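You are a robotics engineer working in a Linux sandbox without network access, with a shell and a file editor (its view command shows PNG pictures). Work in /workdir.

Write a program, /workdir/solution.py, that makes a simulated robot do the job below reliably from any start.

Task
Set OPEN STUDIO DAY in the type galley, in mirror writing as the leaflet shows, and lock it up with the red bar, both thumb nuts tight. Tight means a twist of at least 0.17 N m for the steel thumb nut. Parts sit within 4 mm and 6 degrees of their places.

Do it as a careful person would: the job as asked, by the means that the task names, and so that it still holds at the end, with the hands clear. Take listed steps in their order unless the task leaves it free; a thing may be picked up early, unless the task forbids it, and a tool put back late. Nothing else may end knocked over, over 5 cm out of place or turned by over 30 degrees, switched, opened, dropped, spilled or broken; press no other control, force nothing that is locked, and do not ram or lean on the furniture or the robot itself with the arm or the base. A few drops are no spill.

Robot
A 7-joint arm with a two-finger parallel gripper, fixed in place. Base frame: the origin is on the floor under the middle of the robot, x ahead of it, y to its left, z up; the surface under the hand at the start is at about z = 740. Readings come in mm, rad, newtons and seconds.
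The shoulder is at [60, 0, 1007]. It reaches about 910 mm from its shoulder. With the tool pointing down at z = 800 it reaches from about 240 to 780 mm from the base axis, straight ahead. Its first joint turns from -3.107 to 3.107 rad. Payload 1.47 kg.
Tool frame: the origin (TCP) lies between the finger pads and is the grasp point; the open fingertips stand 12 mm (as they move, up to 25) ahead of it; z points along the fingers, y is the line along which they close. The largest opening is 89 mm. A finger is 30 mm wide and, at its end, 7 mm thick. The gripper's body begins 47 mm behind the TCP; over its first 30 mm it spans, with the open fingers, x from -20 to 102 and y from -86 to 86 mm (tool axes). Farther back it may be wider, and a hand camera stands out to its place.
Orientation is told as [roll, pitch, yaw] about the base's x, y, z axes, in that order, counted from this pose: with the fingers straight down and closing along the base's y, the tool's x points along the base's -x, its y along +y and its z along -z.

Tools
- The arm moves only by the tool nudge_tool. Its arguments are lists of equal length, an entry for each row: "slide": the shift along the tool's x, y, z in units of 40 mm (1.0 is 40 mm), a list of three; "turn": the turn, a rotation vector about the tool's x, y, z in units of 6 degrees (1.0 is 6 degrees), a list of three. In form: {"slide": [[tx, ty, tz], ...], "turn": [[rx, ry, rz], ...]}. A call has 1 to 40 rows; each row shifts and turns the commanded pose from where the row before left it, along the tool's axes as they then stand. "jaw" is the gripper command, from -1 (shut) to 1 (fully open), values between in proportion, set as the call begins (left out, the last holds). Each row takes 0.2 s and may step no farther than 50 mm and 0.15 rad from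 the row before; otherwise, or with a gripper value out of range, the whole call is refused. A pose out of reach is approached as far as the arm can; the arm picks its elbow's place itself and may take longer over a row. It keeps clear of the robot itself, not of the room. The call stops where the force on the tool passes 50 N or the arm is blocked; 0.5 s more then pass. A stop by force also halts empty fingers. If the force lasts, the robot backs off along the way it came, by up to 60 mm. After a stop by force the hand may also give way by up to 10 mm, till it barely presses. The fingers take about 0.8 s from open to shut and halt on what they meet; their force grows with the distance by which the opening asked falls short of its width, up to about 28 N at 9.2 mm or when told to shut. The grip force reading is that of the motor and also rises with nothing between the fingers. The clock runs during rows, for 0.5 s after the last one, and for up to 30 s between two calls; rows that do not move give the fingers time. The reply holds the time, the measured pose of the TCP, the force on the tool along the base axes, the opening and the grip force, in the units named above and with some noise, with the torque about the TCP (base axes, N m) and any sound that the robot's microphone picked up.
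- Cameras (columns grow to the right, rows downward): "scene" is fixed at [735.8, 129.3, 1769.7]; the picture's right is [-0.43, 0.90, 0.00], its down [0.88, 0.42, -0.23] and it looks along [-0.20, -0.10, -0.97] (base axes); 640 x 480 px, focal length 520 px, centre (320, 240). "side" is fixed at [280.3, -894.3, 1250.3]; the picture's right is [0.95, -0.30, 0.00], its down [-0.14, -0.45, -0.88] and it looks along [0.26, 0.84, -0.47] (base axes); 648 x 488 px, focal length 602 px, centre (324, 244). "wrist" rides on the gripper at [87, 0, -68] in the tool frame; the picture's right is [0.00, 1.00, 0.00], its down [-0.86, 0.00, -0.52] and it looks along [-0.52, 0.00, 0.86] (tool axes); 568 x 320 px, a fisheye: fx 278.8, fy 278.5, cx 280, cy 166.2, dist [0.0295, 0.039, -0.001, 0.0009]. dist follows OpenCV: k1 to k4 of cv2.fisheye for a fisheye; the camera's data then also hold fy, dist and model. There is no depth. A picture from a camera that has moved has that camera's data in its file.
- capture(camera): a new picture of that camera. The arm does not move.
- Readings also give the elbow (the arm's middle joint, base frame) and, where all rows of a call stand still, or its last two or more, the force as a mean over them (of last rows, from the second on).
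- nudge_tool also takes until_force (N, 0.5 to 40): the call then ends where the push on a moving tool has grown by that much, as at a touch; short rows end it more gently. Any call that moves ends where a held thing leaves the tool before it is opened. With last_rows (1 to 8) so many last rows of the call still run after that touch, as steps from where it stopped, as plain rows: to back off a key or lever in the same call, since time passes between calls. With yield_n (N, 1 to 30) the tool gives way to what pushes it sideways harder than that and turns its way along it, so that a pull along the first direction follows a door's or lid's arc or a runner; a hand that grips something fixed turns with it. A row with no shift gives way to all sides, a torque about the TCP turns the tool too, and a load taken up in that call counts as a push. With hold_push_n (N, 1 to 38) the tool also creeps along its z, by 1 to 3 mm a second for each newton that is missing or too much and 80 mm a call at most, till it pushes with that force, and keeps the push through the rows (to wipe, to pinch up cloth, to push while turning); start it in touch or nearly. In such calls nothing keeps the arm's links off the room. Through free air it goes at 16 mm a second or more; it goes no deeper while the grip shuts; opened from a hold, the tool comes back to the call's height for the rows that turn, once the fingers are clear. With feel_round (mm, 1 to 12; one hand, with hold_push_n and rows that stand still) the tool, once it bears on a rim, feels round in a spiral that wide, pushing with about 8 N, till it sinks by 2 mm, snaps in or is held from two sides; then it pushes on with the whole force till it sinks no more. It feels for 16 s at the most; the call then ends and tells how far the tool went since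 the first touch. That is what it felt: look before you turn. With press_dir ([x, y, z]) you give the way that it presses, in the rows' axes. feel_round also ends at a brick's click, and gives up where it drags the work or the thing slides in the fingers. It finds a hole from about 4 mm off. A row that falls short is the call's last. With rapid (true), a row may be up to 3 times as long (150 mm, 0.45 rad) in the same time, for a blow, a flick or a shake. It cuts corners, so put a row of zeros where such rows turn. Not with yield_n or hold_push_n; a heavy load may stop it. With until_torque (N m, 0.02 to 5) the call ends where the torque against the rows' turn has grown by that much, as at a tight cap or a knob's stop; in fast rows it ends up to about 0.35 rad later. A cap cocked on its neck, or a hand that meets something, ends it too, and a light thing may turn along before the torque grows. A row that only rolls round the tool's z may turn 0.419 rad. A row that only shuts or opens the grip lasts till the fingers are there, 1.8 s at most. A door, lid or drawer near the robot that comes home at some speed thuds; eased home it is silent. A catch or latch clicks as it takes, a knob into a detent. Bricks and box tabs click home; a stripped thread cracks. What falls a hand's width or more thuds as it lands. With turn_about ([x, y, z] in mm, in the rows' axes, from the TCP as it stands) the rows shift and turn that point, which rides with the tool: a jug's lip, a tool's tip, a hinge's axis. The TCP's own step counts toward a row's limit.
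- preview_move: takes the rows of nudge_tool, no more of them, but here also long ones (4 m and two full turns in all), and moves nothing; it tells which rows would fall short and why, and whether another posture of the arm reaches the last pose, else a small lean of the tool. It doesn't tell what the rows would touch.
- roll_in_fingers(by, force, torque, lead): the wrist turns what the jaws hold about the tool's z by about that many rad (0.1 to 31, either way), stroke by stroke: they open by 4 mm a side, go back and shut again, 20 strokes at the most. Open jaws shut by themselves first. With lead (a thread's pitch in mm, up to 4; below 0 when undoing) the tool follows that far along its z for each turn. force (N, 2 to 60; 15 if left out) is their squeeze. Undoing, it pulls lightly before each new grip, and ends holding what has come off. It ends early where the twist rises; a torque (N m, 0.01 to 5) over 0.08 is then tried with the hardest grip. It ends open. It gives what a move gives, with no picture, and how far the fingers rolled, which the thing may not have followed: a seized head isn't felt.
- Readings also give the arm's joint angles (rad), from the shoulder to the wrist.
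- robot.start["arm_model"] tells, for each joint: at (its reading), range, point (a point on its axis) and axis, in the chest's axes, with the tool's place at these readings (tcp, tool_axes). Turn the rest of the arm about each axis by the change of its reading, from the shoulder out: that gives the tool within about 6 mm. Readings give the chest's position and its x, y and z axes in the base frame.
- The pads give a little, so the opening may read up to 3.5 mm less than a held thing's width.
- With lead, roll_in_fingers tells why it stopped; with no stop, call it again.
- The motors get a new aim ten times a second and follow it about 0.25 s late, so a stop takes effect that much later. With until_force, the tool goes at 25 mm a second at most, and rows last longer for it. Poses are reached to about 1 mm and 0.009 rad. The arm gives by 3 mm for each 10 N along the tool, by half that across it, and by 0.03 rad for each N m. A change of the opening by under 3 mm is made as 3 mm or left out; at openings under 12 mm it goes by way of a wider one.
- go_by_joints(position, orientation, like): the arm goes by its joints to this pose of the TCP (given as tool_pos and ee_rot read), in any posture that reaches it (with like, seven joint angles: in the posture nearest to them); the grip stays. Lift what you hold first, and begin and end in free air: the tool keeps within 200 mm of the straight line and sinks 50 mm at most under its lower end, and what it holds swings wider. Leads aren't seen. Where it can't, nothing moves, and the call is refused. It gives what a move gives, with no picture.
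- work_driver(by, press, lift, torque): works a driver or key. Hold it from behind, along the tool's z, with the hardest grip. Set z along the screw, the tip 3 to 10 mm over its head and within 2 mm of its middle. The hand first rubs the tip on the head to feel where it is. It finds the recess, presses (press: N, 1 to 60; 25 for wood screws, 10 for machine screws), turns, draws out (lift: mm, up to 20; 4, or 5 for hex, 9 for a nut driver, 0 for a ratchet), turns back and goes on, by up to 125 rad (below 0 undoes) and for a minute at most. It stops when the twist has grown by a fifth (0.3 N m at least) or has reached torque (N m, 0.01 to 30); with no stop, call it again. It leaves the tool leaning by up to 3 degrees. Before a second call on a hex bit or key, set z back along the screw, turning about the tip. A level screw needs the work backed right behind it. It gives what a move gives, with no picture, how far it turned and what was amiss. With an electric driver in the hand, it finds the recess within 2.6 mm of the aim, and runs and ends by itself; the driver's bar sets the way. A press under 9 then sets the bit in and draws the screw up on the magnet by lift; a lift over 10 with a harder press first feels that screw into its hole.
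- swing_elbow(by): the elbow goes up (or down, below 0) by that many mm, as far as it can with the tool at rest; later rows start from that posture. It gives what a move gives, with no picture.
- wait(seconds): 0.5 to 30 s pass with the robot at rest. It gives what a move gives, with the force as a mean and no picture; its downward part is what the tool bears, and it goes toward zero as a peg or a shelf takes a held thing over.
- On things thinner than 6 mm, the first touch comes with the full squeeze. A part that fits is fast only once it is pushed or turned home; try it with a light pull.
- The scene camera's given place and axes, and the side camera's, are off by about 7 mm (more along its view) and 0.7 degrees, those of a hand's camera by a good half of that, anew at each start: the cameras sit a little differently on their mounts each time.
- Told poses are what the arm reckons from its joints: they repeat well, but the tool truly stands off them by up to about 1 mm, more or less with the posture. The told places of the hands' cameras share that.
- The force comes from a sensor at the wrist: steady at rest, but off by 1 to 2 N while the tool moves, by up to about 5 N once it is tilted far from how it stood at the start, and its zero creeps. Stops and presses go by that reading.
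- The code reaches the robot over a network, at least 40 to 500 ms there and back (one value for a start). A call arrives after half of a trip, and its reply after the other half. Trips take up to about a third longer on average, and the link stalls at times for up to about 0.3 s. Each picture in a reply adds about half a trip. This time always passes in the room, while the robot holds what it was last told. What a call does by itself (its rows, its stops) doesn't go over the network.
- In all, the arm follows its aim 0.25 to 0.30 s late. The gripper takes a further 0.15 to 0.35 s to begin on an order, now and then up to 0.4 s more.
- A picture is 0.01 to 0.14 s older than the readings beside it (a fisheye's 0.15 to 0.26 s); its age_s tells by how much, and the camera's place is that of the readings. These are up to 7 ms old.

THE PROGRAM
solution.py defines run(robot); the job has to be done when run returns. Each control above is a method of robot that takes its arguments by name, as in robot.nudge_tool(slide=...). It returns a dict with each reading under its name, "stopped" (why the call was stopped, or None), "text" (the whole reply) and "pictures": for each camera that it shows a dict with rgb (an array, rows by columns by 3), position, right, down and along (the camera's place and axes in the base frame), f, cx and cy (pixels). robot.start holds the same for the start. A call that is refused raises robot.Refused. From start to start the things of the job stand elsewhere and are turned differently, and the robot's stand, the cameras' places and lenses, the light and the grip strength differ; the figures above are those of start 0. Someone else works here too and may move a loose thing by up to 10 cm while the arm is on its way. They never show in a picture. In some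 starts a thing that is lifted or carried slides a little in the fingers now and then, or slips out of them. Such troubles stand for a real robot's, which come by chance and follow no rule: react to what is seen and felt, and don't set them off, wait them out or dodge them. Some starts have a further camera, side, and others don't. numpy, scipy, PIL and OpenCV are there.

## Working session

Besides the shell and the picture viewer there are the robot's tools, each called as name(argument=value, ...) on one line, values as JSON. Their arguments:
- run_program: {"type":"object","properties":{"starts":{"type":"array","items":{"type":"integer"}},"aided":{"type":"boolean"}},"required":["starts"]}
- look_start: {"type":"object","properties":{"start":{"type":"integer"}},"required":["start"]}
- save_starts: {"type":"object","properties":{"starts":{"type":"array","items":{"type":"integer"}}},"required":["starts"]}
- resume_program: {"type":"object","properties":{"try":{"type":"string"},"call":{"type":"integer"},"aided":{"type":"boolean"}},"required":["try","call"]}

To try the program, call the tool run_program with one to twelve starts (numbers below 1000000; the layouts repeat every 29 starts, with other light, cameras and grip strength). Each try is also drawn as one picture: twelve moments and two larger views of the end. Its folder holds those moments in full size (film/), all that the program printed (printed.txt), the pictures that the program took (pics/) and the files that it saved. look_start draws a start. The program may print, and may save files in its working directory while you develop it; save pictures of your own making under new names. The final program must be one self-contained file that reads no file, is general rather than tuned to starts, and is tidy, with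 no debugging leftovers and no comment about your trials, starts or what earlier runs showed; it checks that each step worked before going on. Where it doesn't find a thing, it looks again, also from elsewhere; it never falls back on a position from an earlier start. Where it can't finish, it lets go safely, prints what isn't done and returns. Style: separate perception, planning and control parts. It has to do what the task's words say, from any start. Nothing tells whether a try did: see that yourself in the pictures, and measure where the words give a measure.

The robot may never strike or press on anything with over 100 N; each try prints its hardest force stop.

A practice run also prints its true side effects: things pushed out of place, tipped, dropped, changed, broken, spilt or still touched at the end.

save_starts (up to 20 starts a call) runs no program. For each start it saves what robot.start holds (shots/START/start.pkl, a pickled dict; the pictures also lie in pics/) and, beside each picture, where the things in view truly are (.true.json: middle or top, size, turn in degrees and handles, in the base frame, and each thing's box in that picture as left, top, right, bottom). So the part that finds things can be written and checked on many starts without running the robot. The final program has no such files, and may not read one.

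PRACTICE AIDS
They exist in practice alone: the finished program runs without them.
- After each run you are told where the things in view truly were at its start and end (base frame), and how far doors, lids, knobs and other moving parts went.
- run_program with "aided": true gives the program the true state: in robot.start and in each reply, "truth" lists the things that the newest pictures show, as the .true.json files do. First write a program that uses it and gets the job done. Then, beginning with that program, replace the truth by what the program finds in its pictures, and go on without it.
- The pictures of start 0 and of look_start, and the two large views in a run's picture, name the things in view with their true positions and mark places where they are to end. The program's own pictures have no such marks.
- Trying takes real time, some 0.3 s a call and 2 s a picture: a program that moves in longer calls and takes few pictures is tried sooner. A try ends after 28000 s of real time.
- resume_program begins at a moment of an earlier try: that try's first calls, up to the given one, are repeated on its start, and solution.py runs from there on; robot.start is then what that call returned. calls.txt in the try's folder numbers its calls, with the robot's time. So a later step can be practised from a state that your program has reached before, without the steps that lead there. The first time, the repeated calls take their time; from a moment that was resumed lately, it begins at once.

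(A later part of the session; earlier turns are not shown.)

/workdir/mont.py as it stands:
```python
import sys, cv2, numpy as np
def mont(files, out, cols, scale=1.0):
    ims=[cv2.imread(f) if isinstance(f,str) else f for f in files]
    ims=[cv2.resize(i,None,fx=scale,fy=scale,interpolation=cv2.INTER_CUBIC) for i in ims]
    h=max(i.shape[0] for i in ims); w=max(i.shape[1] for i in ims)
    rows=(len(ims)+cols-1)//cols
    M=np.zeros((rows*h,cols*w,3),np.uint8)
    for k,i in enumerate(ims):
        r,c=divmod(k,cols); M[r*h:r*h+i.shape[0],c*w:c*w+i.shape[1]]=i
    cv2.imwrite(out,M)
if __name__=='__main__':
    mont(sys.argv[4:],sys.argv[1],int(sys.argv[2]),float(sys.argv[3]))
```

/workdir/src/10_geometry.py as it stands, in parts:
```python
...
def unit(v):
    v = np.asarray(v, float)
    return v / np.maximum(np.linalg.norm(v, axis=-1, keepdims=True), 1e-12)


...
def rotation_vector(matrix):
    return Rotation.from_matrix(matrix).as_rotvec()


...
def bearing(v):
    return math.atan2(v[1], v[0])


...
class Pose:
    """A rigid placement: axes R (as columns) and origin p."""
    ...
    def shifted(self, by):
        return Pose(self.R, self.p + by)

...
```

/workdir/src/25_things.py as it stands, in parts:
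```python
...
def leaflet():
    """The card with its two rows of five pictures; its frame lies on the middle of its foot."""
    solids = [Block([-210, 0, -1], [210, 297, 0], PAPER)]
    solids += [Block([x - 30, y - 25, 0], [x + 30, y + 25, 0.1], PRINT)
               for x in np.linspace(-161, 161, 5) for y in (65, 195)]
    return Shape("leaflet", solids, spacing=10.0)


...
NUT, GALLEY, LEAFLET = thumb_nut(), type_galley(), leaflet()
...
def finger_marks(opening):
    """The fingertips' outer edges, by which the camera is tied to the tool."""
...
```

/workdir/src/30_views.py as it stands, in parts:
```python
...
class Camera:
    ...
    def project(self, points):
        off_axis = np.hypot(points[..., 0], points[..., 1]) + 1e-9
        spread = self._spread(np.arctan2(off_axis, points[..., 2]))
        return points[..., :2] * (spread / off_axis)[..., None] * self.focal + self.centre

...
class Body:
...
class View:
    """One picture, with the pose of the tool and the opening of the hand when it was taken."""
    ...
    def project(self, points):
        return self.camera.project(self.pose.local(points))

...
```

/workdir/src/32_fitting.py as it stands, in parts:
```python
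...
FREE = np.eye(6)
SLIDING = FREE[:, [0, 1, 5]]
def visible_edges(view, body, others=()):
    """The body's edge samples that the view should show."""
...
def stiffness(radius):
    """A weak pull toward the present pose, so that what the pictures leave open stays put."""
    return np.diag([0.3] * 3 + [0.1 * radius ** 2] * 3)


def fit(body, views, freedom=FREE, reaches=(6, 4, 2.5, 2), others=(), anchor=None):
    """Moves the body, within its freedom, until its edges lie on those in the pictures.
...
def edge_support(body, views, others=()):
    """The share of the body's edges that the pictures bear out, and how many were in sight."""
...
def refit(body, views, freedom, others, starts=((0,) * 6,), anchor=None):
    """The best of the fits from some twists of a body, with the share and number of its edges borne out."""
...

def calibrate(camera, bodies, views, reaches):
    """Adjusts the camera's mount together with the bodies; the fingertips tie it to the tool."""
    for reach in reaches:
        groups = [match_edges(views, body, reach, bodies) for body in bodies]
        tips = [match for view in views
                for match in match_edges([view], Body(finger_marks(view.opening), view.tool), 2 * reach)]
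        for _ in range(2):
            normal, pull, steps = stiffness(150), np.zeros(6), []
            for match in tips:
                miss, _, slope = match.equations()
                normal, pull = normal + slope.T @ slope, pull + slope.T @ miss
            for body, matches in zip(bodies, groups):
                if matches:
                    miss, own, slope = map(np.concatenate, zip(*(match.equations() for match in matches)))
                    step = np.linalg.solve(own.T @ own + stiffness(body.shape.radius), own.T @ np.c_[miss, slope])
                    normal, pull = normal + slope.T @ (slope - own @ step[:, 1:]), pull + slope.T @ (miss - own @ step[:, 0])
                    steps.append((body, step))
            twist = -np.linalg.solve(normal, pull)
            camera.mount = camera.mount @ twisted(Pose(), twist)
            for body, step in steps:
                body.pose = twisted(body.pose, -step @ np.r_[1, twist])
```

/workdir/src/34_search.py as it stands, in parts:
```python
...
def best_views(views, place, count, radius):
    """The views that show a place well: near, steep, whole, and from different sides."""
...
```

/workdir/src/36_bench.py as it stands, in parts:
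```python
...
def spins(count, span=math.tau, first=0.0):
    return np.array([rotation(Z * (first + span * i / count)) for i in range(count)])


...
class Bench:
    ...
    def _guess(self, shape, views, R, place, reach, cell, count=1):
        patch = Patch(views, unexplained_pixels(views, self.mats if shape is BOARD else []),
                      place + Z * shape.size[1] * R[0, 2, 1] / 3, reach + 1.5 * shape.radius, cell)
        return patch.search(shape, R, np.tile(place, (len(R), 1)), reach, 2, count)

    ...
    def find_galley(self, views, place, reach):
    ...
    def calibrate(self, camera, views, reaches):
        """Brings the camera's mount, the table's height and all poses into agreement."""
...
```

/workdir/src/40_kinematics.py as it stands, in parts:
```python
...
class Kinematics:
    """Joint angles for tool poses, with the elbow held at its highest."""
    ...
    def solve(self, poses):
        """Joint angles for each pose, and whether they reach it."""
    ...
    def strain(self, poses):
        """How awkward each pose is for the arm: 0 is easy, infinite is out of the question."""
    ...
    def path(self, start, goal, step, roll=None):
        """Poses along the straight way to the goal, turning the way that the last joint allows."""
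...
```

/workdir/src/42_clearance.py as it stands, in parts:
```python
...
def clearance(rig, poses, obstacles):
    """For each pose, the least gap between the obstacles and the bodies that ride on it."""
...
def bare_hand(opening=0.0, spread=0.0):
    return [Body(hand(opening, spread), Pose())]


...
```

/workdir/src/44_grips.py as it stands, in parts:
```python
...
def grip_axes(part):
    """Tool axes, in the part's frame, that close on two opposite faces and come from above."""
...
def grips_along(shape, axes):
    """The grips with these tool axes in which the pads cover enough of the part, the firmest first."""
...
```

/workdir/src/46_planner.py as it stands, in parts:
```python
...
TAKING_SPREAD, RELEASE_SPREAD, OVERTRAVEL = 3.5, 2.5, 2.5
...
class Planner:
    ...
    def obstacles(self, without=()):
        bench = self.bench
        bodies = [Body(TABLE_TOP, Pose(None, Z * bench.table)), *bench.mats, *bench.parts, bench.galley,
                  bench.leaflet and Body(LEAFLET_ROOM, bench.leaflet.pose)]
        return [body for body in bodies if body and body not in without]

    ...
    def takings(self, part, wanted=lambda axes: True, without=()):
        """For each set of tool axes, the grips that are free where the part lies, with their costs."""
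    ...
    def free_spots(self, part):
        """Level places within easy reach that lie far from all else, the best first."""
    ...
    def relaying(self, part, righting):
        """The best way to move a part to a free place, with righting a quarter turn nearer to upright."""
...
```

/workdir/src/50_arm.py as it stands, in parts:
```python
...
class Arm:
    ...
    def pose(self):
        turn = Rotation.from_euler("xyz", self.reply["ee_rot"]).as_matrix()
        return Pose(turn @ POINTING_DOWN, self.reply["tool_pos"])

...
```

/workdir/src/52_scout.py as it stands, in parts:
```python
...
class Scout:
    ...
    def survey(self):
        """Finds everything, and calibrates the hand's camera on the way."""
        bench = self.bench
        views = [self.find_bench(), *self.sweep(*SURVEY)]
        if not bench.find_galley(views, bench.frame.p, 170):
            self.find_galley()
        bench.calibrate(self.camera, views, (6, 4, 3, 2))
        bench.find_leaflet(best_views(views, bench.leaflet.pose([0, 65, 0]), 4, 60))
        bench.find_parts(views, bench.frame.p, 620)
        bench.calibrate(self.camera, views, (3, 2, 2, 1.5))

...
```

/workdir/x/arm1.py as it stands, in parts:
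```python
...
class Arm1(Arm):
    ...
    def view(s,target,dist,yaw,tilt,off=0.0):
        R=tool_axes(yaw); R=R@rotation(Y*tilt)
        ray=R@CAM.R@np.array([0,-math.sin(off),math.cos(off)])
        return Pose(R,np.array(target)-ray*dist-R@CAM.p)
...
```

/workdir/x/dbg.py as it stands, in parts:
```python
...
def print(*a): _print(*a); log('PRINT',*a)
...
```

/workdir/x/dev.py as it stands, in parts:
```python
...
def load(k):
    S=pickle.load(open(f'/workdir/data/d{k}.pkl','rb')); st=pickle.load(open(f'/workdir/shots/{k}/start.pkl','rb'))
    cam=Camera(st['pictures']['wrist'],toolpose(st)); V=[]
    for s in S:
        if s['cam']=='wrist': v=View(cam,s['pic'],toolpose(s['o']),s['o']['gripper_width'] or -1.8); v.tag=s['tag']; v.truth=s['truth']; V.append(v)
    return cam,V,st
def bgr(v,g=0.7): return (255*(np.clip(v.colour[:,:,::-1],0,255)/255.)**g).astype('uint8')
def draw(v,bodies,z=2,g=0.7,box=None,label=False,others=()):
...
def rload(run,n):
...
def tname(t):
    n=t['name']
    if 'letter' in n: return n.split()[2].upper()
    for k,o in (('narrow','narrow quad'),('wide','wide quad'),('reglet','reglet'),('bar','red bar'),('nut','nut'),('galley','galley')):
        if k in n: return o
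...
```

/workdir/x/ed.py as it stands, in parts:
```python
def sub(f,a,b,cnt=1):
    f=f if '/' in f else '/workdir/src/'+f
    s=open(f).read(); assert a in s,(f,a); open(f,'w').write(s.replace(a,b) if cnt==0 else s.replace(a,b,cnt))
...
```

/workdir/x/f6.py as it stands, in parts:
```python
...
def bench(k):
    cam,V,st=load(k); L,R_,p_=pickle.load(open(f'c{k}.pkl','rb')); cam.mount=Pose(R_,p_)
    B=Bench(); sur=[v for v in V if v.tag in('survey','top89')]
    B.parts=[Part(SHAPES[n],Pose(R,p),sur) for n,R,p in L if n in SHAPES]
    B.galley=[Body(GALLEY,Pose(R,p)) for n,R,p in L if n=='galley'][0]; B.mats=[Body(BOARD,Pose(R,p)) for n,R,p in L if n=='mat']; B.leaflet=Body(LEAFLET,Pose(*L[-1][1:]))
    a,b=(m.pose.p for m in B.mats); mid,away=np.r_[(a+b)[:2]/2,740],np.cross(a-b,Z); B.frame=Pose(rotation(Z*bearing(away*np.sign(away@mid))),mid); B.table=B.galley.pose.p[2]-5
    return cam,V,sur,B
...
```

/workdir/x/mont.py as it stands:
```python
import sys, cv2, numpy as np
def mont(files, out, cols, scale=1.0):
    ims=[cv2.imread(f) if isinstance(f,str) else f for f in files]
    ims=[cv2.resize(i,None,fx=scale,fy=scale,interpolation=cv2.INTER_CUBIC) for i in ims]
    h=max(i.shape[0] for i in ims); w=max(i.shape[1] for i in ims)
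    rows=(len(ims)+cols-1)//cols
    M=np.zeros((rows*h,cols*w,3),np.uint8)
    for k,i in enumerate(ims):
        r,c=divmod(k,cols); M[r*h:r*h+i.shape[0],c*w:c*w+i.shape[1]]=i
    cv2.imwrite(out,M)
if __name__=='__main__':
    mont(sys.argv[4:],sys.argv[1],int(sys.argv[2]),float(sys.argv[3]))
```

```bash
cd /workdir && ls runs | tail -12 && for s in 0 2 5 16 19 20 21 24 26 28; do echo "== $s: $(tail -1 runs/016_start$s/log.txt)"; done; cat x/dev.py
```

```text
015_start0
015_start1
016_start0
016_start16
016_start19
016_start2
016_start20
016_start21
016_start24
016_start26
016_start28
016_start5
== 0: 994 2228 DONE real 3177.48 cpu 217.82
== 2: 342 624 DONE real 1048.59 cpu 100.02
== 5: 112 160 DONE real 227.41 cpu 13.26
== 16: 385 1143 DONE real 2035.91 cpu 784.83
== 19: 358 804 DONE real 1141.44 cpu 106.44
== 20: 720 1824 DONE real 2855.20 cpu 116.52
== 21: 735 1340 DONE real 2121.01 cpu 117.71
== 24: 356 746 DONE real 1098.49 cpu 103.01
== 26: 765 1680 DONE real 2843.80 cpu 115.24
== 28: 858 1953 DONE real 2847.41 cpu 226.05
import sys,pickle,time,glob,os
for f in sorted(glob.glob('/workdir/src/*.py')): exec(compile(open(f).read(),f,'exec'))
from mont import mont
def log(*a): pass
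np.set_printoptions(precision=2,suppress=True,linewidth=200)
def toolpose(o): return Pose(Rotation.from_euler('xyz',o['ee_rot']).as_matrix()@POINTING_DOWN,o['tool_pos'])
def load(k):
    S=pickle.load(open(f'/workdir/data/d{k}.pkl','rb')); st=pickle.load(open(f'/workdir/shots/{k}/start.pkl','rb'))
    cam=Camera(st['pictures']['wrist'],toolpose(st)); V=[]
    for s in S:
        if s['cam']=='wrist': v=View(cam,s['pic'],toolpose(s['o']),s['o']['gripper_width'] or -1.8); v.tag=s['tag']; v.truth=s['truth']; V.append(v)
    return cam,V,st
def bgr(v,g=0.7): return (255*(np.clip(v.colour[:,:,::-1],0,255)/255.)**g).astype('uint8')
def draw(v,bodies,z=2,g=0.7,box=None,label=False,others=()):
    im=cv2.resize(bgr(v,g),None,fx=z,fy=z,interpolation=cv2.INTER_CUBIC)
    for b in bodies:
        for u in v.project(b.pose(visible_edges(v,b,others)['point'])): cv2.circle(im,tuple(np.int32((u+.5)*z*8-4)),5,(255,0,255),-1,cv2.LINE_AA,3)
        if label: cv2.putText(im,b.name[:2],tuple(np.int32(np.clip(v.project(b.pose.p+20*Z)*z,-99,9999))),0,0.5,(0,255,255),1)
    if box is not None:
        u=np.int32(v.project(np.array(box[0],float))*z); h=int(box[1]*z)
        im=cv2.getRectSubPix(im,(2*h,2*h),(float(u[0]),float(u[1])))
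    return im
def rload(run,n):
    d=pickle.load(open(glob.glob(f'/workdir/runs/{run}*/v{n:03d}.pkl')[0],'rb')); pic=dict(d['pic']); pic['rgb']=cv2.imdecode(pic['rgb'],1)
    tool=Pose(*d['tool']); cam=Camera(pic,tool); cam.balance=d['balance']; s=d['state']; cam.mount=Pose(*s['mount'])
    v=View(cam,pic,tool,d['opening']); v.truth=d['truth']; v.pic=pic
    B=Bench(); B.table=s['table']; B.frame=s['frame'] and Pose(*s['frame']); B.mats=[Body(BOARD,Pose(R,p)) for _,R,p in s['mats']]
    if s['galley']: B.galley=Body(GALLEY,Pose(*s['galley'][1:]))
    if s['leaflet']: B.leaflet=Body(LEAFLET,Pose(*s['leaflet'][1:]))
    B.parts=[Part(SHAPES[nm],Pose(R,p),[v],{},flat,None if k is None else SLOTS[k]) for nm,R,p,flat,k in s['parts']]
    return v,B
def inhand(v,B): return min(B.parts,key=lambda p:length(p.pose.p-v.tool.p))
def tname(t):
    n=t['name']
    if 'letter' in n: return n.split()[2].upper()
    for k,o in (('narrow','narrow quad'),('wide','wide quad'),('reglet','reglet'),('bar','red bar'),('nut','nut'),('galley','galley')):
        if k in n: return o
def cmp(v,B,only=None):
    G=B.galley.pose
    for t in v.truth or []:
        nm=tname(t); c=np.array(t['centre'])
        if nm=='galley': print('  galley',G.p+8*Z-c,np.degrees(bearing(G.R[:,0])),t['yaw']); continue
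        P=[p for p in B.parts if p.name==nm]
        if not P: continue
        p=min(P,key=lambda p:length(p.pose.p-c))
        if only is None or only(p): print('  ',nm,'est',G.local(p.pose.p),'true',G.local(c),'tilt',t['tilt'],'yaw',t['yaw'])
```

```bash
cd /workdir && cat runs/016_start5/log.txt | cut -c1-200 | head -30; echo; grep -v ' view ' runs/016_start16/log.txt | cut -c1-200 | head -40
```

```text
4 6 view 1
7 11 view 2
9 13 view 3
11 15 view 4
13 17 view 5
15 19 view 6
17 21 view 7
19 24 view 8
21 26 view 9
23 28 view 10
25 30 view 11
27 33 view 12
29 38 view 13
31 43 view 14
33 45 view 15
35 49 view 16
35 49 elbow 25.93 -0.80
36 49 KEY out of reach, approached as far as the arm can row 1
38 54 view 17
38 54 PRINT Setback: the galley is not to be seen.
42 60 view 18
44 64 view 19
46 66 view 20
48 68 view 21
50 70 view 22
52 72 view 23
54 74 view 24
56 76 view 25
58 78 view 26
60 80 view 27

25 30 SURVEY table 752.68 mount [90.03 -2.38 -78.64] missing {} real 297.90
25 30 == slot 0 O [657.57 100.91 773.18] 1.06
28 65 confirm O True 0.82 101.50 0.72 1544.90 (5.85 0.004)
28 65 PRINT Setback: the O has shifted.
28 65 == slot 0 O [662.10 104.60 773.18] 1.06
30 66 confirm O True 0.79 101.50 0.72 1556.63 (0.37 0.001)
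33 72 gripped O 35.90 40.00 [0.47 -0.190 0.070] [1.93 0.39 20.42]
35 76 PRINT Setback: the fingers did not close on the O as they should.
40 84 elbow 6.32 0.76
42 89 galley 0.27 1021.00 [-0.34 1.93] 0.002
48 101 perched O ()
48 101 confirm T True 0.29 237.00 0.34 3688.20 (0.62 0.053)
48 101 confirm U True 0.43 298.00 0.26 4329.80 (1.22 0.000)
48 101 confirm Y True 0.44 289.50 0.37 4834.65 (1.26 0.006)
48 101 confirm P True 0.28 278.00 0.081 4884.66 (2.24 0.038)
48 101 confirm N True 0.40 231.00 0.156 3591.64 (1.74 0.000)
48 101 confirm E True 0.55 137.50 0.56 2397.13 (1.93 0.007)
48 101 confirm nut True 0.47 147.00 0.156 1208.99 (0.78 0.26)
56 131 galley 0.41 1183.50 [-2.58 -0.95] 0.002
56 131 perched O ()
56 131 perched P ()
56 131 confirm reglet True 0.33 106.50 -0.63 3279.68 (15.72 0.002)
56 131 confirm D False 0.33 310.50 0.26 5286.84 (0.83 0.038)
56 131 confirm U True 0.30 298.50 -0.090 4285.46 (1.57 0.011)
56 131 confirm Y True 0.43 279.00 0.37 4638.33 (1.55 0.006)
56 131 confirm S True 0.82 105.50 0.62 1596.25 (1.30 0.002)
56 131 confirm E True 0.42 184.50 0.094 2656.36 (1.39 0.012)
56 131 confirm nut True 0.34 210.00 -0.118 1826.79 (0.59 0.28)
56 131 confirm T False 0.31 254.00 0.22 3887.54 (2.38 0.050)
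56 131 confirm N False 0.157 194.50 0.061 3377.08 (2.99 0.054)
76 183 galley 0.63 2011.00 [1.09 -1.19] 0.001
76 183 confirm red bar False 0.79 385.00 0.92 12473.87 (0.38 0.017)
76 183 confirm wide quad True 0.62 192.00 0.56 8649.67 (0.97 0.001)
76 183 confirm narrow quad True 0.67 173.00 0.50 6673.24 (0.80 0.002)
76 183 confirm reglet False 0.73 254.00 0.67 6223.11 (0.69 0.002)
76 183 confirm I True 0.60 94.50 0.84 2356.81 (1.91 0.003)
76 183 confirm A True 0.80 210.50 0.68 3647.57 (0.135 0.002)
76 183 confirm O True 0.79 297.00 0.65 4942.96 (0.82 0.002)
76 183 confirm Y True 0.58 283.00 0.56 5225.27 (0.172 0.000)
76 183 confirm D True 0.77 324.00 0.57 5168.71 (0.75 0.007)
```

```bash
cd /workdir
ls runs/016_start5/pics | head; cat > x/a1.py <<'E'
exec(open('/workdir/x/dev.py').read())
ims=[]
for n in (1,4,9):
    v,B=rload('016_start5',n)
    if n>1: print([m.pose.p for m in B.mats],B.frame.p,bearing(B.frame.R[:,0]))
    ims.append(draw(v,B.mats,z=1))
st=pickle.load(open('/workdir/shots/5/start.pkl','rb'))
ims.append(cv2.resize(cv2.imread(sorted(glob.glob('/workdir/runs/016_start5/pics/*scene*.png')+glob.glob('/workdir/shots/5/pics/*scene*.png'))[0]),(568,320)))
cv2.imwrite('/workdir/v/a.png',np.vstack([np.hstack(ims[:2]),np.hstack(ims[2:])]))
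E
python x/a1.py
```

```text
000_scene.json
000_scene.png
000_side.json
000_side.png
000_wrist.json
000_wrist.png
005_wrist.json
005_wrist.png
009_wrist.json
009_wrist.png
[array([ 627.84, -227.05,  744.5 ]), array([642.75, 354.62, 744.5 ])] [635.29  63.78 740.  ] -0.025622819314428703
[array([ 627.84, -227.05,  744.5 ]), array([642.75, 354.62, 744.5 ])] [635.29  63.78 740.  ] -0.025622819314428703
```

View /workdir/v/a.png

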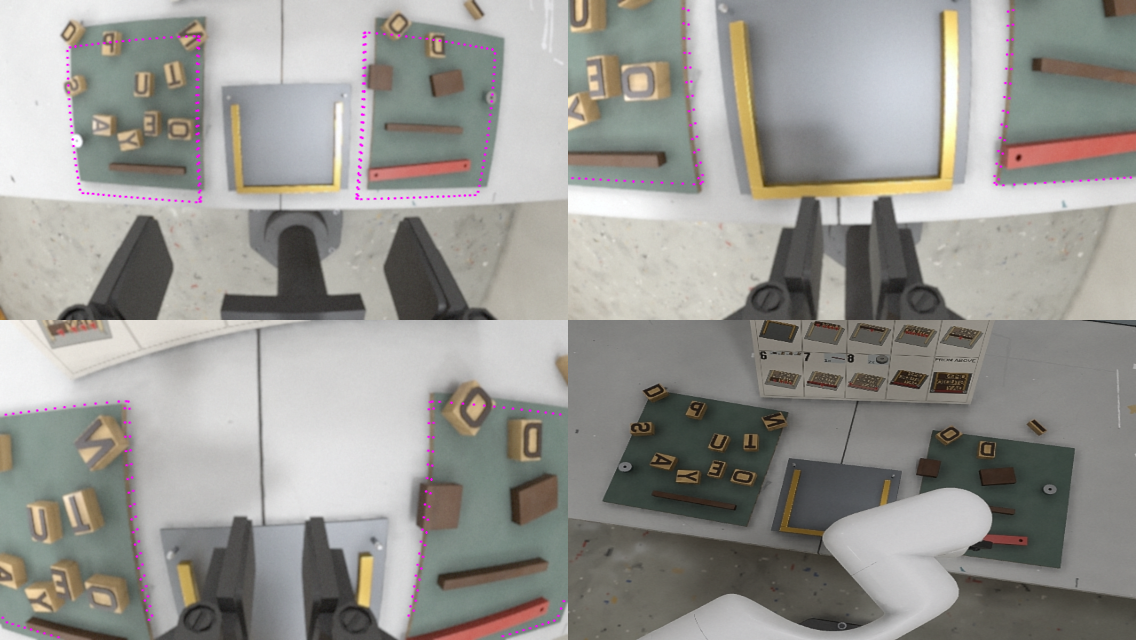

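```bash
cd /workdir && cat >> x/dev.py <<'E'
def rviews(run,ns):
    out=[rload(run,n) for n in ns]; cam=out[0][0].camera
    for v,_ in out: v.camera=cam
    return [v for v,_ in out],out[-1][1]
E
cat > x/a2.py <<'E'
exec(open('/workdir/x/dev.py').read())
V,B=rviews('016_start5',range(1,12))
print(V[0].camera.mount.p, V[0].camera.focal, V[0].camera.balance)
place=np.r_[B.frame.p[:2],746]
views=best_views(V,place,5,100); print([V.index(v)+1 for v in views])
G=B._guess(GALLEY,views,spins(72),place,170,3,8)
ims=[]
for s,b in G:
    p0=b.pose; fit(b,views,SLIDING,(10,6,4,3),[]); print(s,p0.p,bearing(p0.R[:,0]),b.pose.p,bearing(b.pose.R[:,0]),edge_support(b,views,[]))
b=G[0][1]
cv2.imwrite('/workdir/v/a.png',np.vstack([np.hstack([draw(v,[b],z=1) for v in views[:2]]),np.hstack([draw(v,[b],z=1) for v in views[2:4]])]))
E
python x/a2.py
```

```text
[ 87.9    0.18 -67.6 ] [278.8 278.5] [0.98 1.   1.03]
[1, 9, 5, 3, 8]
2141.402 [569.29  69.78 746.  ] 1.5707963267948966 [568.37  68.03 746.  ] 1.5918400959546266 (np.float64(0.27395553462818756), np.float64(1420.5))
1193.1991 [569.29  63.78 746.  ] 1.658062789394613 [568.85  63.81 746.  ] 1.613071454785311 (np.float64(0.2581275597745152), np.float64(1424.5))
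-277.6889 [569.29  63.78 746.  ] 1.4835298641951802 [569.29  64.16 746.  ] 1.5545411966989864 (np.float64(0.2158837327409693), np.float64(1424.5))
-1320.0977 [569.29  63.78 746.  ] 1.7453292519943295 [568.37  64.23 746.  ] 1.6679616937207602 (np.float64(0.18956343665066472), np.float64(1425.5))
-3252.0466 [569.29  69.78 746.  ] 1.3962634015954636 [568.46  68.43 746.  ] 1.4673849116983528 (np.float64(0.14364470962847703), np.float64(1420.0))
-3697.9192 [563.29  63.78 746.  ] 1.8325957145940461 [563.94  64.01 746.  ] 1.7723062126011753 (np.float64(0.133942055852967), np.float64(1393.5))
-3788.508 [563.29  63.78 746.  ] 0.08726646259971647 [563.65  63.39 746.  ] 0.09246229554540011 (np.float64(0.11303975735403916), np.float64(1456.0))
-3845.94 [563.29  69.78 746.  ] 3.141592653589793 [563.61  71.42 746.  ] 3.129328836026339 (np.float64(0.10434445122801117), np.float64(1472.0))
```

View /workdir/v/a.png

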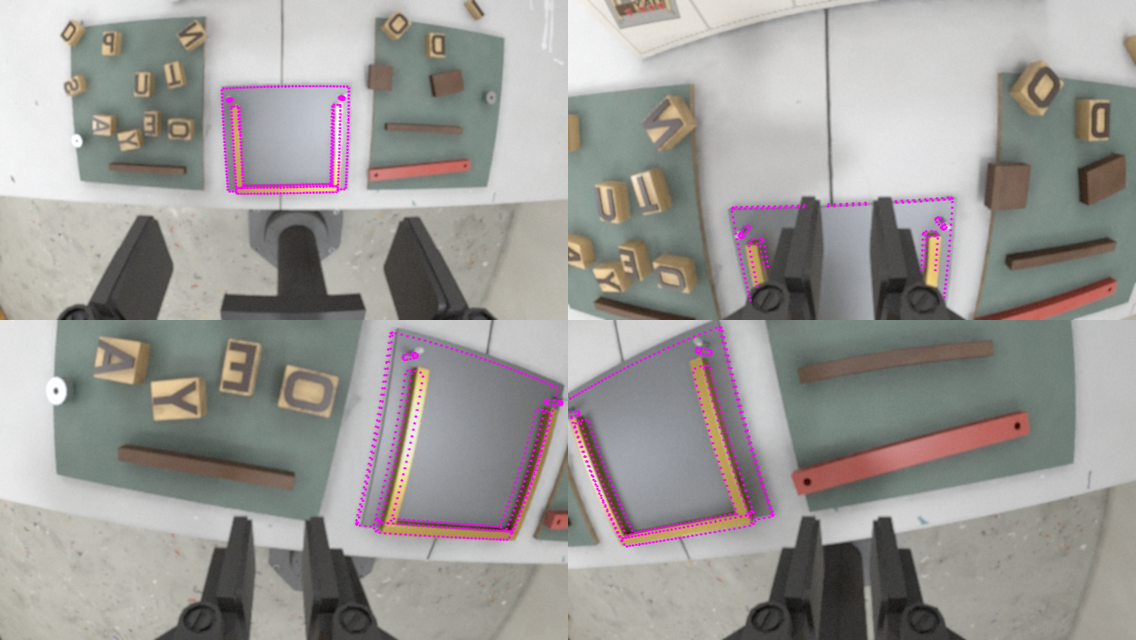

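```bash
cd /workdir && grep -h SURVEY runs/016*/log.txt | cut -c1-150; cat > x/a3.py <<'E'
exec(open('/workdir/x/dev.py').read())
V,B=rviews('016_start16',range(1,12))
cam=V[0].camera; m0=cam.mount
print(cam.mount.p, cam.focal, cam.balance,[v.opening for v in V])
print(B.find_galley(V,B.frame.p,170), B.galley.pose.p)
ims=[draw(V[k],[B.galley],z=1) for k in (3,8)]
def fm(v):
    im=cv2.resize(bgr(v,0.5),None,fx=2,fy=2,interpolation=cv2.INTER_CUBIC); b=Body(finger_marks(v.opening),v.tool)
    for u in v.project(b.pose(visible_edges(v,b)['point'])): cv2.circle(im,tuple(np.int32((u+.5)*2)),1,(255,0,255),-1)
    return im[320:,284:852]
ims+= [fm(V[3])]
for r in (6,4,3,2):
    calibrate(cam,[B.galley],V,(r,)); print(r,cam.mount.p,rotation_vector(m0.R.T@cam.mount.R),B.galley.pose.p,B.galley.pose.R[2],edge_support(B.galley,V))
ims+= [fm(V[3])]
cv2.imwrite('/workdir/v/a.png',np.vstack([np.hstack(ims[:2]),np.hstack(ims[2:])]))
E
python x/a3.py
```

```text
25 36 SURVEY table 740.19 mount [85.00 -2.10 -66.59] missing {} real 301.44
25 30 SURVEY table 752.68 mount [90.03 -2.38 -78.64] missing {} real 297.90
25 36 SURVEY table 740.26 mount [89.83 0.63 -68.00] missing {} real 309.13
25 30 SURVEY table 740.29 mount [83.77 -5.27 -66.69] missing {} real 285.68
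25 42 SURVEY table 740.40 mount [87.75 -1.39 -69.91] missing {} real 311.95
25 30 SURVEY table 740.35 mount [83.79 2.29 -66.86] missing {} real 288.33
25 31 SURVEY table 739.74 mount [85.81 1.87 -69.66] missing {} real 305.81
25 31 SURVEY table 739.93 mount [85.79 -0.32 -64.42] missing {} real 261.03
25 34 SURVEY table 740.35 mount [81.91 -2.82 -65.59] missing {} real 269.93
[ 86.4   -1.21 -67.7 ] [278.8 278.5] [0.95 1.   1.08] [88.8, 19.6, 19.6, 19.6, 19.6, 19.6, 19.6, 19.6, 19.6, 19.6, 19.6]
True [ 631.16 -108.62  746.  ]
6 [ 84.9   -2.01 -69.51] [ 0.   -0.   -0.01] [ 629.35 -106.15  748.89] [-0. -0.  1.] (np.float64(0.6737437844621144), np.float64(2355.0))
4 [ 86.59  -2.06 -73.69] [ 0.   -0.   -0.01] [ 629.89 -105.98  753.51] [-0. -0.  1.] (np.float64(0.6749790418190688), np.float64(2354.0))
3 [ 89.05  -2.34 -77.02] [ 0.   -0.   -0.01] [ 631.39 -105.75  757.19] [-0. -0.  1.] (np.float64(0.6264922465350291), np.float64(2359.0))
2 [ 90.78  -2.34 -79.59] [ 0.   -0.   -0.01] [ 632.38 -105.74  759.99] [-0. -0.  1.] (np.float64(0.5884041460196087), np.float64(2360.5))
```

View /workdir/v/a.png

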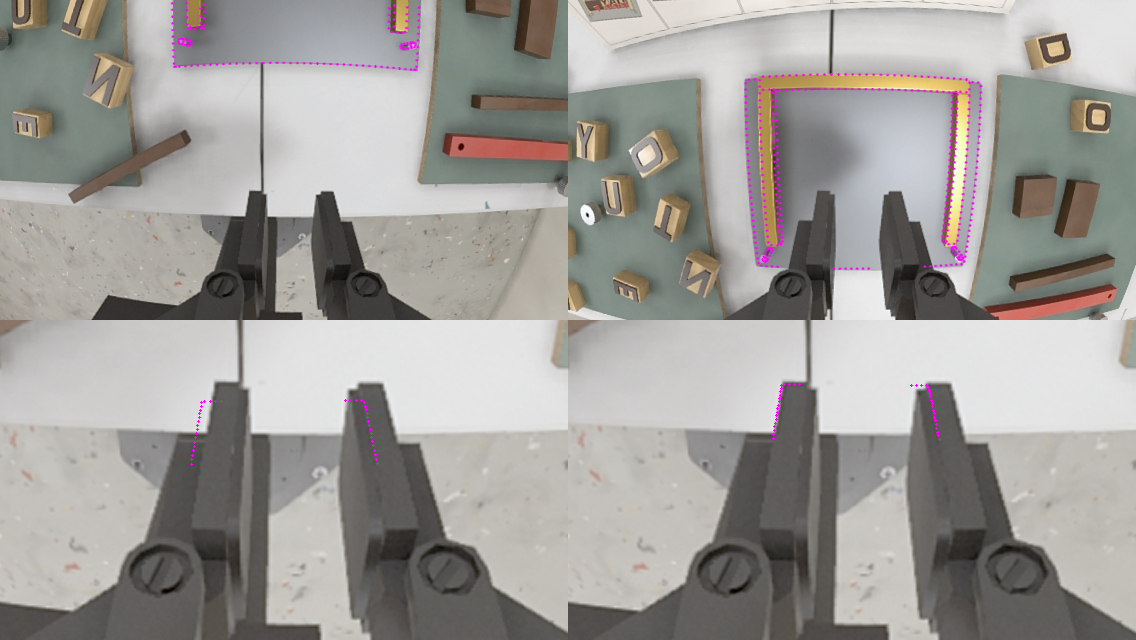

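```bash
cd /workdir && cat x/ed.py && python - <<'E'
import sys; sys.path.insert(0,'x')
from ed import *
sub('src/32_fitting.py','''def calibrate(camera, bodies, views, reaches):
    """Adjusts the camera's mount together with the bodies; the fingertips tie it to the tool."""
''','''def align_with_fingers(camera, views):
    """Shifts the camera's mount across its line of sight until the fingertips stand where it sees them."""
    opening = np.median([view.opening for view in views])
    still = View(camera, {"rgb": np.mean([view.colour for view in views], 0) / camera.balance}, Pose(), opening)
    across = np.array([[*Y, 0, 0, 0], [*unit(np.cross(Y, camera.mount.p)), 0, 0, 0]]).T
    starts = [across @ shift for shift in itertools.product(range(-8, 9, 4), repeat=2)]
    camera.mount = camera.mount.shifted(-refit(Body(finger_marks(opening), Pose()), [still], across, (), starts)[0].p)


def calibrate(camera, bodies, views, reaches, freedom=FREE):
    """Adjusts the camera's mount together with the bodies; the fingertips tie it to the tool."""
''')
sub('src/32_fitting.py','''Body(finger_marks(view.opening), view.tool), 2 * reach)]''','''Body(finger_marks(view.opening), view.tool), min(2 * reach, 5))]''')
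sub('src/32_fitting.py','''                    step = np.linalg.solve(own.T @ own + stiffness(body.shape.radius), own.T @ np.c_[miss, slope])
''','''                    own_normal = freedom.T @ (own.T @ own + stiffness(body.shape.radius)) @ freedom
                    step = freedom @ np.linalg.solve(own_normal, freedom.T @ own.T @ np.c_[miss, slope])
''')
E
cat > x/a4.py <<'E'
exec(open('/workdir/x/dev.py').read())
for run in sys.argv[1:]:
    V,B=rviews(run,range(1,12))
    cam=V[0].camera; m0=cam.mount; t=time.time()
    align_with_fingers(cam,V[1:]); p1=cam.mount.p
    calibrate(cam,B.mats,V,(12,8,5,3),SLIDING); p2=cam.mount.p
    ok=B.find_galley(V,B.frame.p,170); s=edge_support(B.galley,V)[0]
    B.calibrate(cam,V,(4,3,2))
    tr=[t for v in V for t in v.truth if tname(t)=='galley'][0]
    fs=np.mean([edge_support(Body(finger_marks(v.opening),v.tool),[v])[0] for v in V])
    print(run,m0.p,p1,p2,cam.mount.p,ok,'%.2f %.2f fing %.2f table %.2f'%(s,edge_support(B.galley,V)[0],fs,B.table),(B.galley.pose.p-tr['centre'])[:2],np.degrees(rotation_vector(m0.R.T@cam.mount.R)),'%.1fs'%(time.time()-t))
E
python x/a4.py 016_start{0,2,5,16,19,20,21,24,26,28}
```

```text
def sub(f,a,b,cnt=1):
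    f=f if '/' in f else '/workdir/src/'+f
    s=open(f).read(); assert a in s,(f,a); open(f,'w').write(s.replace(a,b) if cnt==0 else s.replace(a,b,cnt))
def between(f,a,b,new):
    f=f if '/' in f else '/workdir/src/'+f
    s=open(f).read(); i=s.index(a); j=s.index(b,i) if b else len(s); open(f,'w').write(s[:i]+new+s[j:])
016_start0 [ 87.97  -0.52 -67.31] [ 84.89  -2.2  -71.33] [ 84.6   -2.02 -66.96] [ 84.88  -2.05 -66.63] True 0.69 0.72 fing 0.86 table 740.34 [-0.72  0.02] [ 0.   -0.09 -0.06] 1.4s
016_start2 [ 87.9    0.18 -67.7 ] [ 85.63  -1.7  -70.65] [ 81.95  -2.91 -65.63] [ 81.75  -2.88 -65.68] True 0.74 0.74 fing 0.85 table 740.05 [ 0.26 -0.05] [0.04 0.19 0.15] 1.4s
016_start5 [ 87.9    0.18 -67.6 ] [ 86.31   2.98 -69.67] [ 79.67   1.   -60.76] [ 79.61   1.17 -60.52] True 0.65 0.72 fing 0.85 table 739.86 [-0.34  1.37] [-0.12 -0.13 -0.32] 1.5s
016_start16 [ 86.4   -1.21 -67.7 ] [ 83.93  -5.28 -70.85] [ 80.62  -4.58 -67.15] [ 80.73  -4.43 -66.64] True 0.68 0.72 fing 0.84 table 739.77 [-0.09  1.31] [ 0.01 -0.03 -0.78] 1.4s
016_start19 [ 86.3   -1.03 -67.5 ] [ 89.44   0.65 -63.48] [ 89.66   0.59 -67.94] [ 89.79   0.63 -67.95] True 0.67 0.75 fing 0.87 table 740.74 [-0.77 -0.14] [-0.3  -0.05 -0.24] 1.4s
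016_start20 [ 87.7    0.23 -67.5 ] [ 86.6   -0.64 -68.93] [ 87.54  -1.38 -70.02] [ 87.73  -1.3  -70.02] True 0.70 0.76 fing 0.88 table 740.78 [-0.63  0.6 ] [-0.14  0.31 -0.01] 1.5s
016_start21 [ 85.94   1.   -67.43] [ 83.44   1.85 -70.6 ] [ 83.46   2.4  -67.24] [ 83.79   2.34 -67.01] True 0.72 0.76 fing 0.84 table 740.66 [-0.14  0.59] [-0.27 -0.19  0.46] 1.6s
016_start24 [ 87.4    0.77 -67.5 ] [ 85.53   1.22 -69.92] [ 85.93   1.79 -69.91] [ 85.62   1.96 -69.8 ] True 0.68 0.72 fing 0.84 table 739.66 [-0.37  0.95] [-0.07 -0.39  0.01] 1.5s
016_start26 [ 87.6   0.8 -67.7] [ 85.36  -0.66 -70.6 ] [ 85.61  -0.33 -64.71] [ 85.77  -0.33 -64.53] True 0.71 0.74 fing 0.83 table 740.20 [-0.91  0.79] [-0.25 -0.2  -0.1 ] 1.6s
016_start28 [ 87.9    0.18 -67.7 ] [ 85.63  -1.7  -70.65] [ 81.95  -2.91 -65.63] [ 81.75  -2.88 -65.68] True 0.74 0.74 fing 0.85 table 740.05 [ 0.26 -0.05] [0.04 0.19 0.15] 1.5s
```

```bash
cd /workdir && python - <<'E'
import sys; sys.path.insert(0,'x')
from ed import *
sub('x/dev.py',"glob.glob(f'/workdir/runs/{run}*/v{n:03d}.pkl')[0]","f'/workdir/runs/{run}/v{n:03d}.pkl'")
sub('52_scout.py','''        if not bench.find_galley(views, bench.frame.p, 170):
            self.find_galley()
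        bench.calibrate(self.camera, views, (6, 4, 3, 2))
''','''        align_with_fingers(self.camera, views[1:])
        calibrate(self.camera, bench.mats, views, (12, 8, 5, 3), SLIDING)
        if not bench.find_galley(views, bench.frame.p, 170):
            self.find_galley()
        bench.calibrate(self.camera, views, (4, 3, 2))
''')
E
cat >> x/dev.py <<'E'
def rplanner(run,n):
    v,B=rload(run,n); k=int(run.split('start')[1])%29
    st=pickle.load(open(f'/workdir/shots/{k}/start.pkl','rb'))
    return v,B,Planner(B,Kinematics(st),v.camera)
E
grep -v ' view ' runs/016_start2/log.txt | sed -n '/slot 10/,$p' | cut -c1-160 | head -12; grep -n 'slot 10' -B2 runs/016_start2/log.txt | head -5
cat > x/a5.py <<'E'
exec(open('/workdir/x/dev.py').read())
v,B,P=rplanner('016_start2',int(sys.argv[1]))
I=[p for p in B.parts if p.name=='I'][0]; print(I.pose.p,I.pose.R,I.flat,P.kinematics.shoulder, B.leaflet.pose.p)
ch=list(grip_axes(I)); q,r=P.kinematics.solve([I.pose@Pose(a,-5*a[:,2]) for a in ch]); s=P.kinematics.strain([I.pose@Pose(a,-25*a[:,2]) for a in ch])
for a,qq,rr,ss in zip(ch,q,r,s):
    if rr:
        g=grips_along(I.shape,a)
        c=clearance(bare_hand(g[0].width,TAKING_SPREAD),[I.pose@x.hold for x in g],P.obstacles([I])) if g else [-9]
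        print((I.pose.R@a)[:,2],(I.pose.R@a)[:,0],qq,ss,len(g),max(c))
E
python x/a5.py 45
```

```text
256 444 == slot 10 I [869.41 177.38 751.79] None
256 444 == rearrange I [869.41 177.38 751.79] 0 True
256 444 PRINT Setback: found no grip on the I.
262 457 confirm wide quad True 0.64 165.00 0.65 7112.89 (0.72 0.004)
262 457 confirm D True 0.64 181.50 0.53 2518.17 (1.18 0.005)
268 469 == slot 10 I [869.82 177.07 750.19] None
268 469 == rearrange I [869.82 177.07 750.19] 0 False
268 469 PRINT Setback: found no grip on the I.
274 481 confirm wide quad True 0.76 165.00 0.65 7106.40 (0.24 0.003)
274 481 confirm D True 0.70 175.00 0.58 2446.26 (0.97 0.003)
274 481 == slot 10 I [868.94 177.28 751.79] None
274 481 == rearrange I [868.94 177.28 751.79] 0 True
198-254 440 view 52
199-256 444 view 53
200:256 444 == slot 10 I [869.41 177.38 751.79] None
--
209-266 465 view 58
[868.99 177.67 749.32] [[ 0.26 -0.97  0.04]
 [ 0.97  0.25 -0.02]
 [ 0.01  0.04  1.  ]] False [  60.     0.1 1006.9] [623.14 373.85 740.  ]
[ 0.82 -0.21 -0.54] [-0.51  0.15 -0.84] [ 0.26  1.27  0.    0.94 -1.59  0.42 -1.25] 0.5258288986279385 138 -40.20032039204554
[ 0.72 -0.18 -0.67] [-0.65  0.18 -0.74] [ 0.25  1.28  0.    0.9  -1.09  0.4  -1.72] 0.39810594318048087 136 -22.167167694083478
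[ 0.59 -0.14 -0.79] [-0.76  0.21 -0.61] [ 0.26  1.33  0.    0.77 -0.61  0.53 -2.17] 0.14814540365800444 139 -6.442382616635729
[ 0.59 -0.14 -0.79] [ 0.76 -0.21  0.61] [ 0.26  1.33  0.    0.77 -0.61  0.53  0.97] 0.148386405728814 139 -0.3309510185657061
[ 0.72 -0.18 -0.67] [ 0.65 -0.18  0.74] [ 0.25  1.28  0.    0.9  -1.09  0.4   1.42] 0.39782333282750443 136 -4.877800289260193
[ 0.82 -0.21 -0.54] [ 0.51 -0.15  0.84] [ 0.26  1.27  0.    0.94 -1.59  0.42  1.89] 0.5257342212774141 138 -11.751639413578417
```

```bash
cd /workdir && cat > x/a5.py <<'E'
exec(open('/workdir/x/dev.py').read())
v,B,P=rplanner('016_start2',int(sys.argv[1]))
I=[p for p in B.parts if p.name=='I'][0]; print(I.pose.p,I.flat,B.table)
ch=list(grip_axes(I)); q,r=P.kinematics.solve([I.pose@Pose(a,-5*a[:,2]) for a in ch]); s=P.kinematics.strain([I.pose@Pose(a,-25*a[:,2]) for a in ch])
for a,qq,rr,ss in zip(ch,q,r,s):
    if np.isfinite(ss):
        g=grips_along(I.shape,a)
        c=clearance(bare_hand(g[0].width,TAKING_SPREAD),[I.pose@x.hold for x in g],P.obstacles([I])) if g else [-9]
        k=np.argmax(c); 
        print((I.pose.R@a)[:,2],(I.pose.R@a)[:,0],qq if rr else None,ss,len(g),max(c),g[k].cost,g[k].hold.p@a,[(o.name,round(clearance(bare_hand(g[0].width,TAKING_SPREAD),[I.pose@g[k].hold],[o])[0],1)) for o in P.obstacles([I]) if clearance(bare_hand(g[0].width,TAKING_SPREAD),[I.pose@g[k].hold],[o])[0]<8])
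print([ (g[0].cost) for g in P.takings(I)])
print(P.free_spots(I)); print(P.relaying(I,0))
cv2.imwrite('/workdir/v/a.png',draw(rload('016_start2',55)[0],[I],z=1.5))
E
python x/a5.py 54
```

```text
Traceback (most recent call last):
  File "/workdir/x/a5.py", line 3, in <module>
    I=[p for p in B.parts if p.name=='I'][0]; print(I.pose.p,I.flat,B.table)
      ~~~~~~~~~~~~~~~~~~~~~~~~~~~~~~~~~~~^^^
IndexError: list index out of range
```

View /workdir/v/a.png

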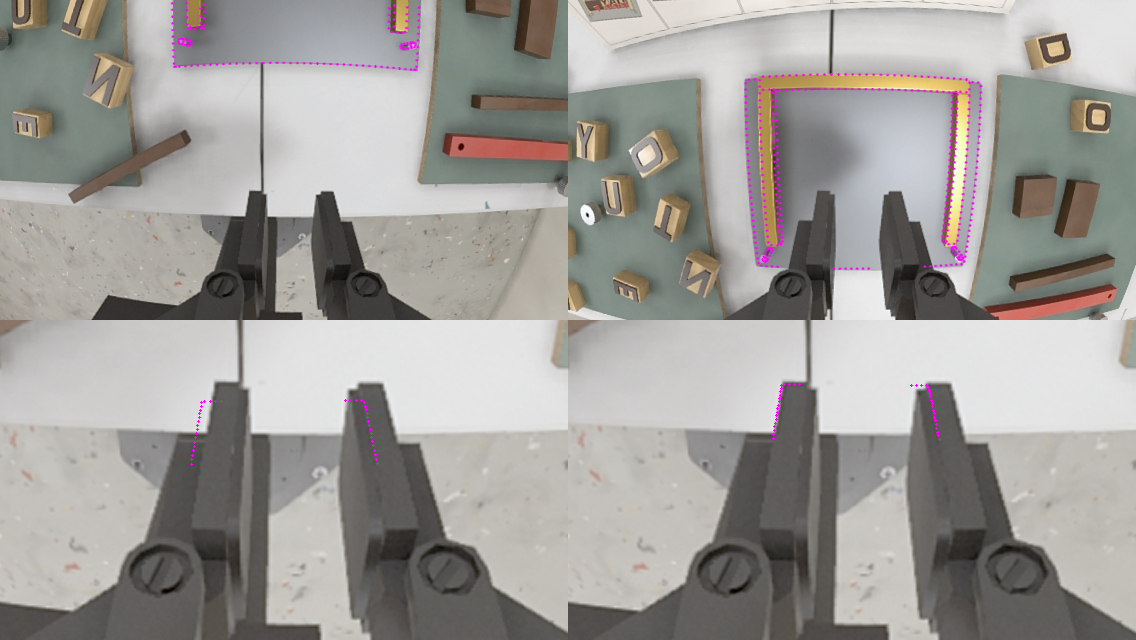

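```bash
cd /workdir && python x/a5.py 53
```

```text
[868.99 177.67 749.32] False 740.2920469722901
[ 0.82 -0.21 -0.54] [-0.51  0.15 -0.84] [ 0.26  1.27  0.    0.94 -1.59  0.42 -1.25] 0.5258288986279385 138 -40.20032039204554 0.6481210855949896 [ -6.     0.   -24.84] [('table', np.float64(-39.7)), ('mat', np.float64(-40.2)), ('O', np.float64(6.4)), ('D', np.float64(-6.4)), ('leaflet', np.float64(-21.2))]
[ 0.72 -0.18 -0.67] [-0.65  0.18 -0.74] [ 0.25  1.28  0.    0.9  -1.09  0.4  -1.72] 0.39810594318048087 136 -22.167167694083478 1.6168711656441719 [ -9.     0.   -30.96] [('table', np.float64(-13.2)), ('mat', np.float64(-22.2)), ('O', np.float64(-8.3)), ('D', np.float64(-6.4)), ('leaflet', np.float64(-12.4))]
[ 0.59 -0.14 -0.79] [-0.76  0.21 -0.61] [ 0.26  1.33  0.    0.77 -0.61  0.53 -2.17] 0.14814540365800444 139 -6.442382616635729 1.263404255319149 [-10.5    0.   -25.27] [('table', np.float64(4.7)), ('mat', np.float64(-4.3)), ('D', np.float64(-6.4)), ('leaflet', np.float64(-6.4))]
[ 0.59 -0.14 -0.79] [ 0.76 -0.21  0.61] [ 0.26  1.33  0.    0.77 -0.61  0.53  0.97] 0.148386405728814 139 -0.3309510185657061 1.2359116022099448 [ -1.5    0.   -34.62] [('table', np.float64(5.8)), ('leaflet', np.float64(-0.3))]
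[ 0.72 -0.18 -0.67] [ 0.65 -0.18  0.74] [ 0.25  1.28  0.    0.9  -1.09  0.4   1.42] 0.39782333282750443 136 -4.877800289260193 1.3907514450867051 [  4.5    0.   -34.54] [('table', np.float64(6.9)), ('D', np.float64(4.9)), ('leaflet', np.float64(-4.9))]
[ 0.82 -0.21 -0.54] [ 0.51 -0.15  0.84] [ 0.26  1.27  0.    0.94 -1.59  0.42  1.89] 0.5257342212774141 138 -11.751639413578417 1.3917553191489362 [  7.5    0.   -33.84] [('table', np.float64(6.6)), ('mat', np.float64(7.9)), ('O', np.float64(3.5)), ('D', np.float64(-9.4)), ('leaflet', np.float64(-11.8))]
[]
[array([413.32, 418.28, 749.29]), array([380.2 , 385.52, 749.29]), array([347.08, 352.76, 749.29]), array([379.22, 452.75, 749.29]), array([313.96, 320.01, 749.29]), array([345.13, 487.23, 749.29]), array([268.83, 343.56, 749.29])]
None
```

```bash
cd /workdir && grep -v ' view ' runs/016_start19/log.txt | sed -n '/slot 5/,$p' | grep -v confirm | cut -c1-160 | head -24; awk '$1>=139 && $1<=152' runs/016_start19/moves.txt | cut -c1-170
```

```text
124 245 == slot 5 reglet [361.13 87.84 746.51] None
124 245 == rearrange reglet [361.13 87.84 746.51] 1 True
124 245 elbow 22.54 -0.93
131 259 gripped reglet 15.90 15.50 [0.070 0.070 0.57] [-43.54 -22.19 -1.11]
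135 265 held reglet 0.67 slid 0.73 46.00 [0.005 0.000 -0.42] [0.000 0.010 0.007]
146 286 galley 0.81 712.50 [-0.20 0.070] 0.002
152 300 == slot 5 reglet [477.22 173.09 755.51] None
152 300 == rearrange reglet [477.22 173.09 755.51] 1 True
165 336 galley 0.80 717.00 [0.072 0.123] 0.000
171 350 == slot 5 reglet [476.86 172.30 755.51] None
171 350 == rearrange reglet [476.86 172.30 755.51] 1 True
184 385 galley 0.77 733.00 [-0.117 -0.046] 0.001
190 399 == slot 5 reglet [477.06 172.26 755.51] None
190 399 == rearrange reglet [477.06 172.26 755.51] 1 True
203 429 galley 0.80 736.00 [0.30 -0.129] 0.002
209 444 == slot 5 reglet [477.32 172.02 755.51] None
209 444 == rearrange reglet [477.32 172.02 755.51] 1 True
222 478 galley 0.81 737.50 [-0.25 0.38] 0.001
228 493 == slot 5 reglet [477.09 172.11 755.51] None
228 493 == rearrange reglet [477.09 172.11 755.51] 1 True
239 517 elbow 9.06 0.70
241 523 galley 0.80 734.50 [0.25 -0.36] 0.001
247 537 == slot 5 reglet [476.92 172.12 755.51] None
247 537 == rearrange reglet [476.92 172.12 755.51] 1 True
139 272 R605 nudge [433.10 172.30 819.40] g[-220.45 -76.88 73.14] r[-0.002 0.000 -3.13] f[0.000 0.000 0.100] t[0.000 0.000 -0.010] w26.0 j[0.98 0.068 -0.55 2.45 0.063 0.6
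140 273 R606 nudge [433.20 172.40 819.30] g[-220.55 -76.78 73.04] r[-0.004 -0.009 -3.13] f[0.000 0.100 0.40] t[-0.010 0.000 0.000] w20.0 j[0.98 0.073 -0.55 2.44 0.075 0.6
141 275 R608 nudge [435.80 155.90 895.40] g[-203.98 -74.65 149.14] r[0.003 0.26 -2.74] f[0.30 0.30 0.40] t[-0.040 0.060 0.010] w20.0 j[0.91 -0.30 -0.53 2.62 -0.29 0.55 0.
143 280 R613 nudge [433.80 159.60 895.60] g[-207.74 -76.54 149.34] r[-0.22 -0.28 1.07] f[0.40 0.000 0.90] t[-0.010 0.110 0.020] w20.0 j[0.47 -0.30 -0.072 2.71 -0.065 0.39
145 286 R619 nudge [469.10 170.20 902.10] g[-217.33 -40.95 155.84] r[0.003 0.005 -2.74] f[0.100 0.100 0.60] t[-0.010 0.010 0.000] w20.0 j[0.70 -0.012 -0.31 2.25 -0.009 0.
147 289 R624 nudge [448.50 161.80 841.40] g[-209.43 -61.48 95.14] r[0.004 0.005 -2.75] f[0.100 0.100 0.50] t[-0.010 0.020 0.000] w20.0 j[0.69 0.035 -0.30 2.40 0.010 0.70 
149 294 R628 nudge [443.70 213.20 845.80] g[-260.95 -64.72 99.54] r[-0.35 0.161 1.67] f[-0.30 0.30 0.90] t[-0.020 0.010 0.000] w20.0 j[0.74 -0.009 -0.164 2.51 -0.68 0.48 
151 300 R634 nudge [477.40 142.50 842.40] g[-189.26 -33.17 96.14] r[0.005 0.000 -1.54] f[0.20 0.100 0.50] t[-0.010 0.030 0.000] w20.0 j[0.49 0.093 -0.164 2.33 0.021 0.72 
```

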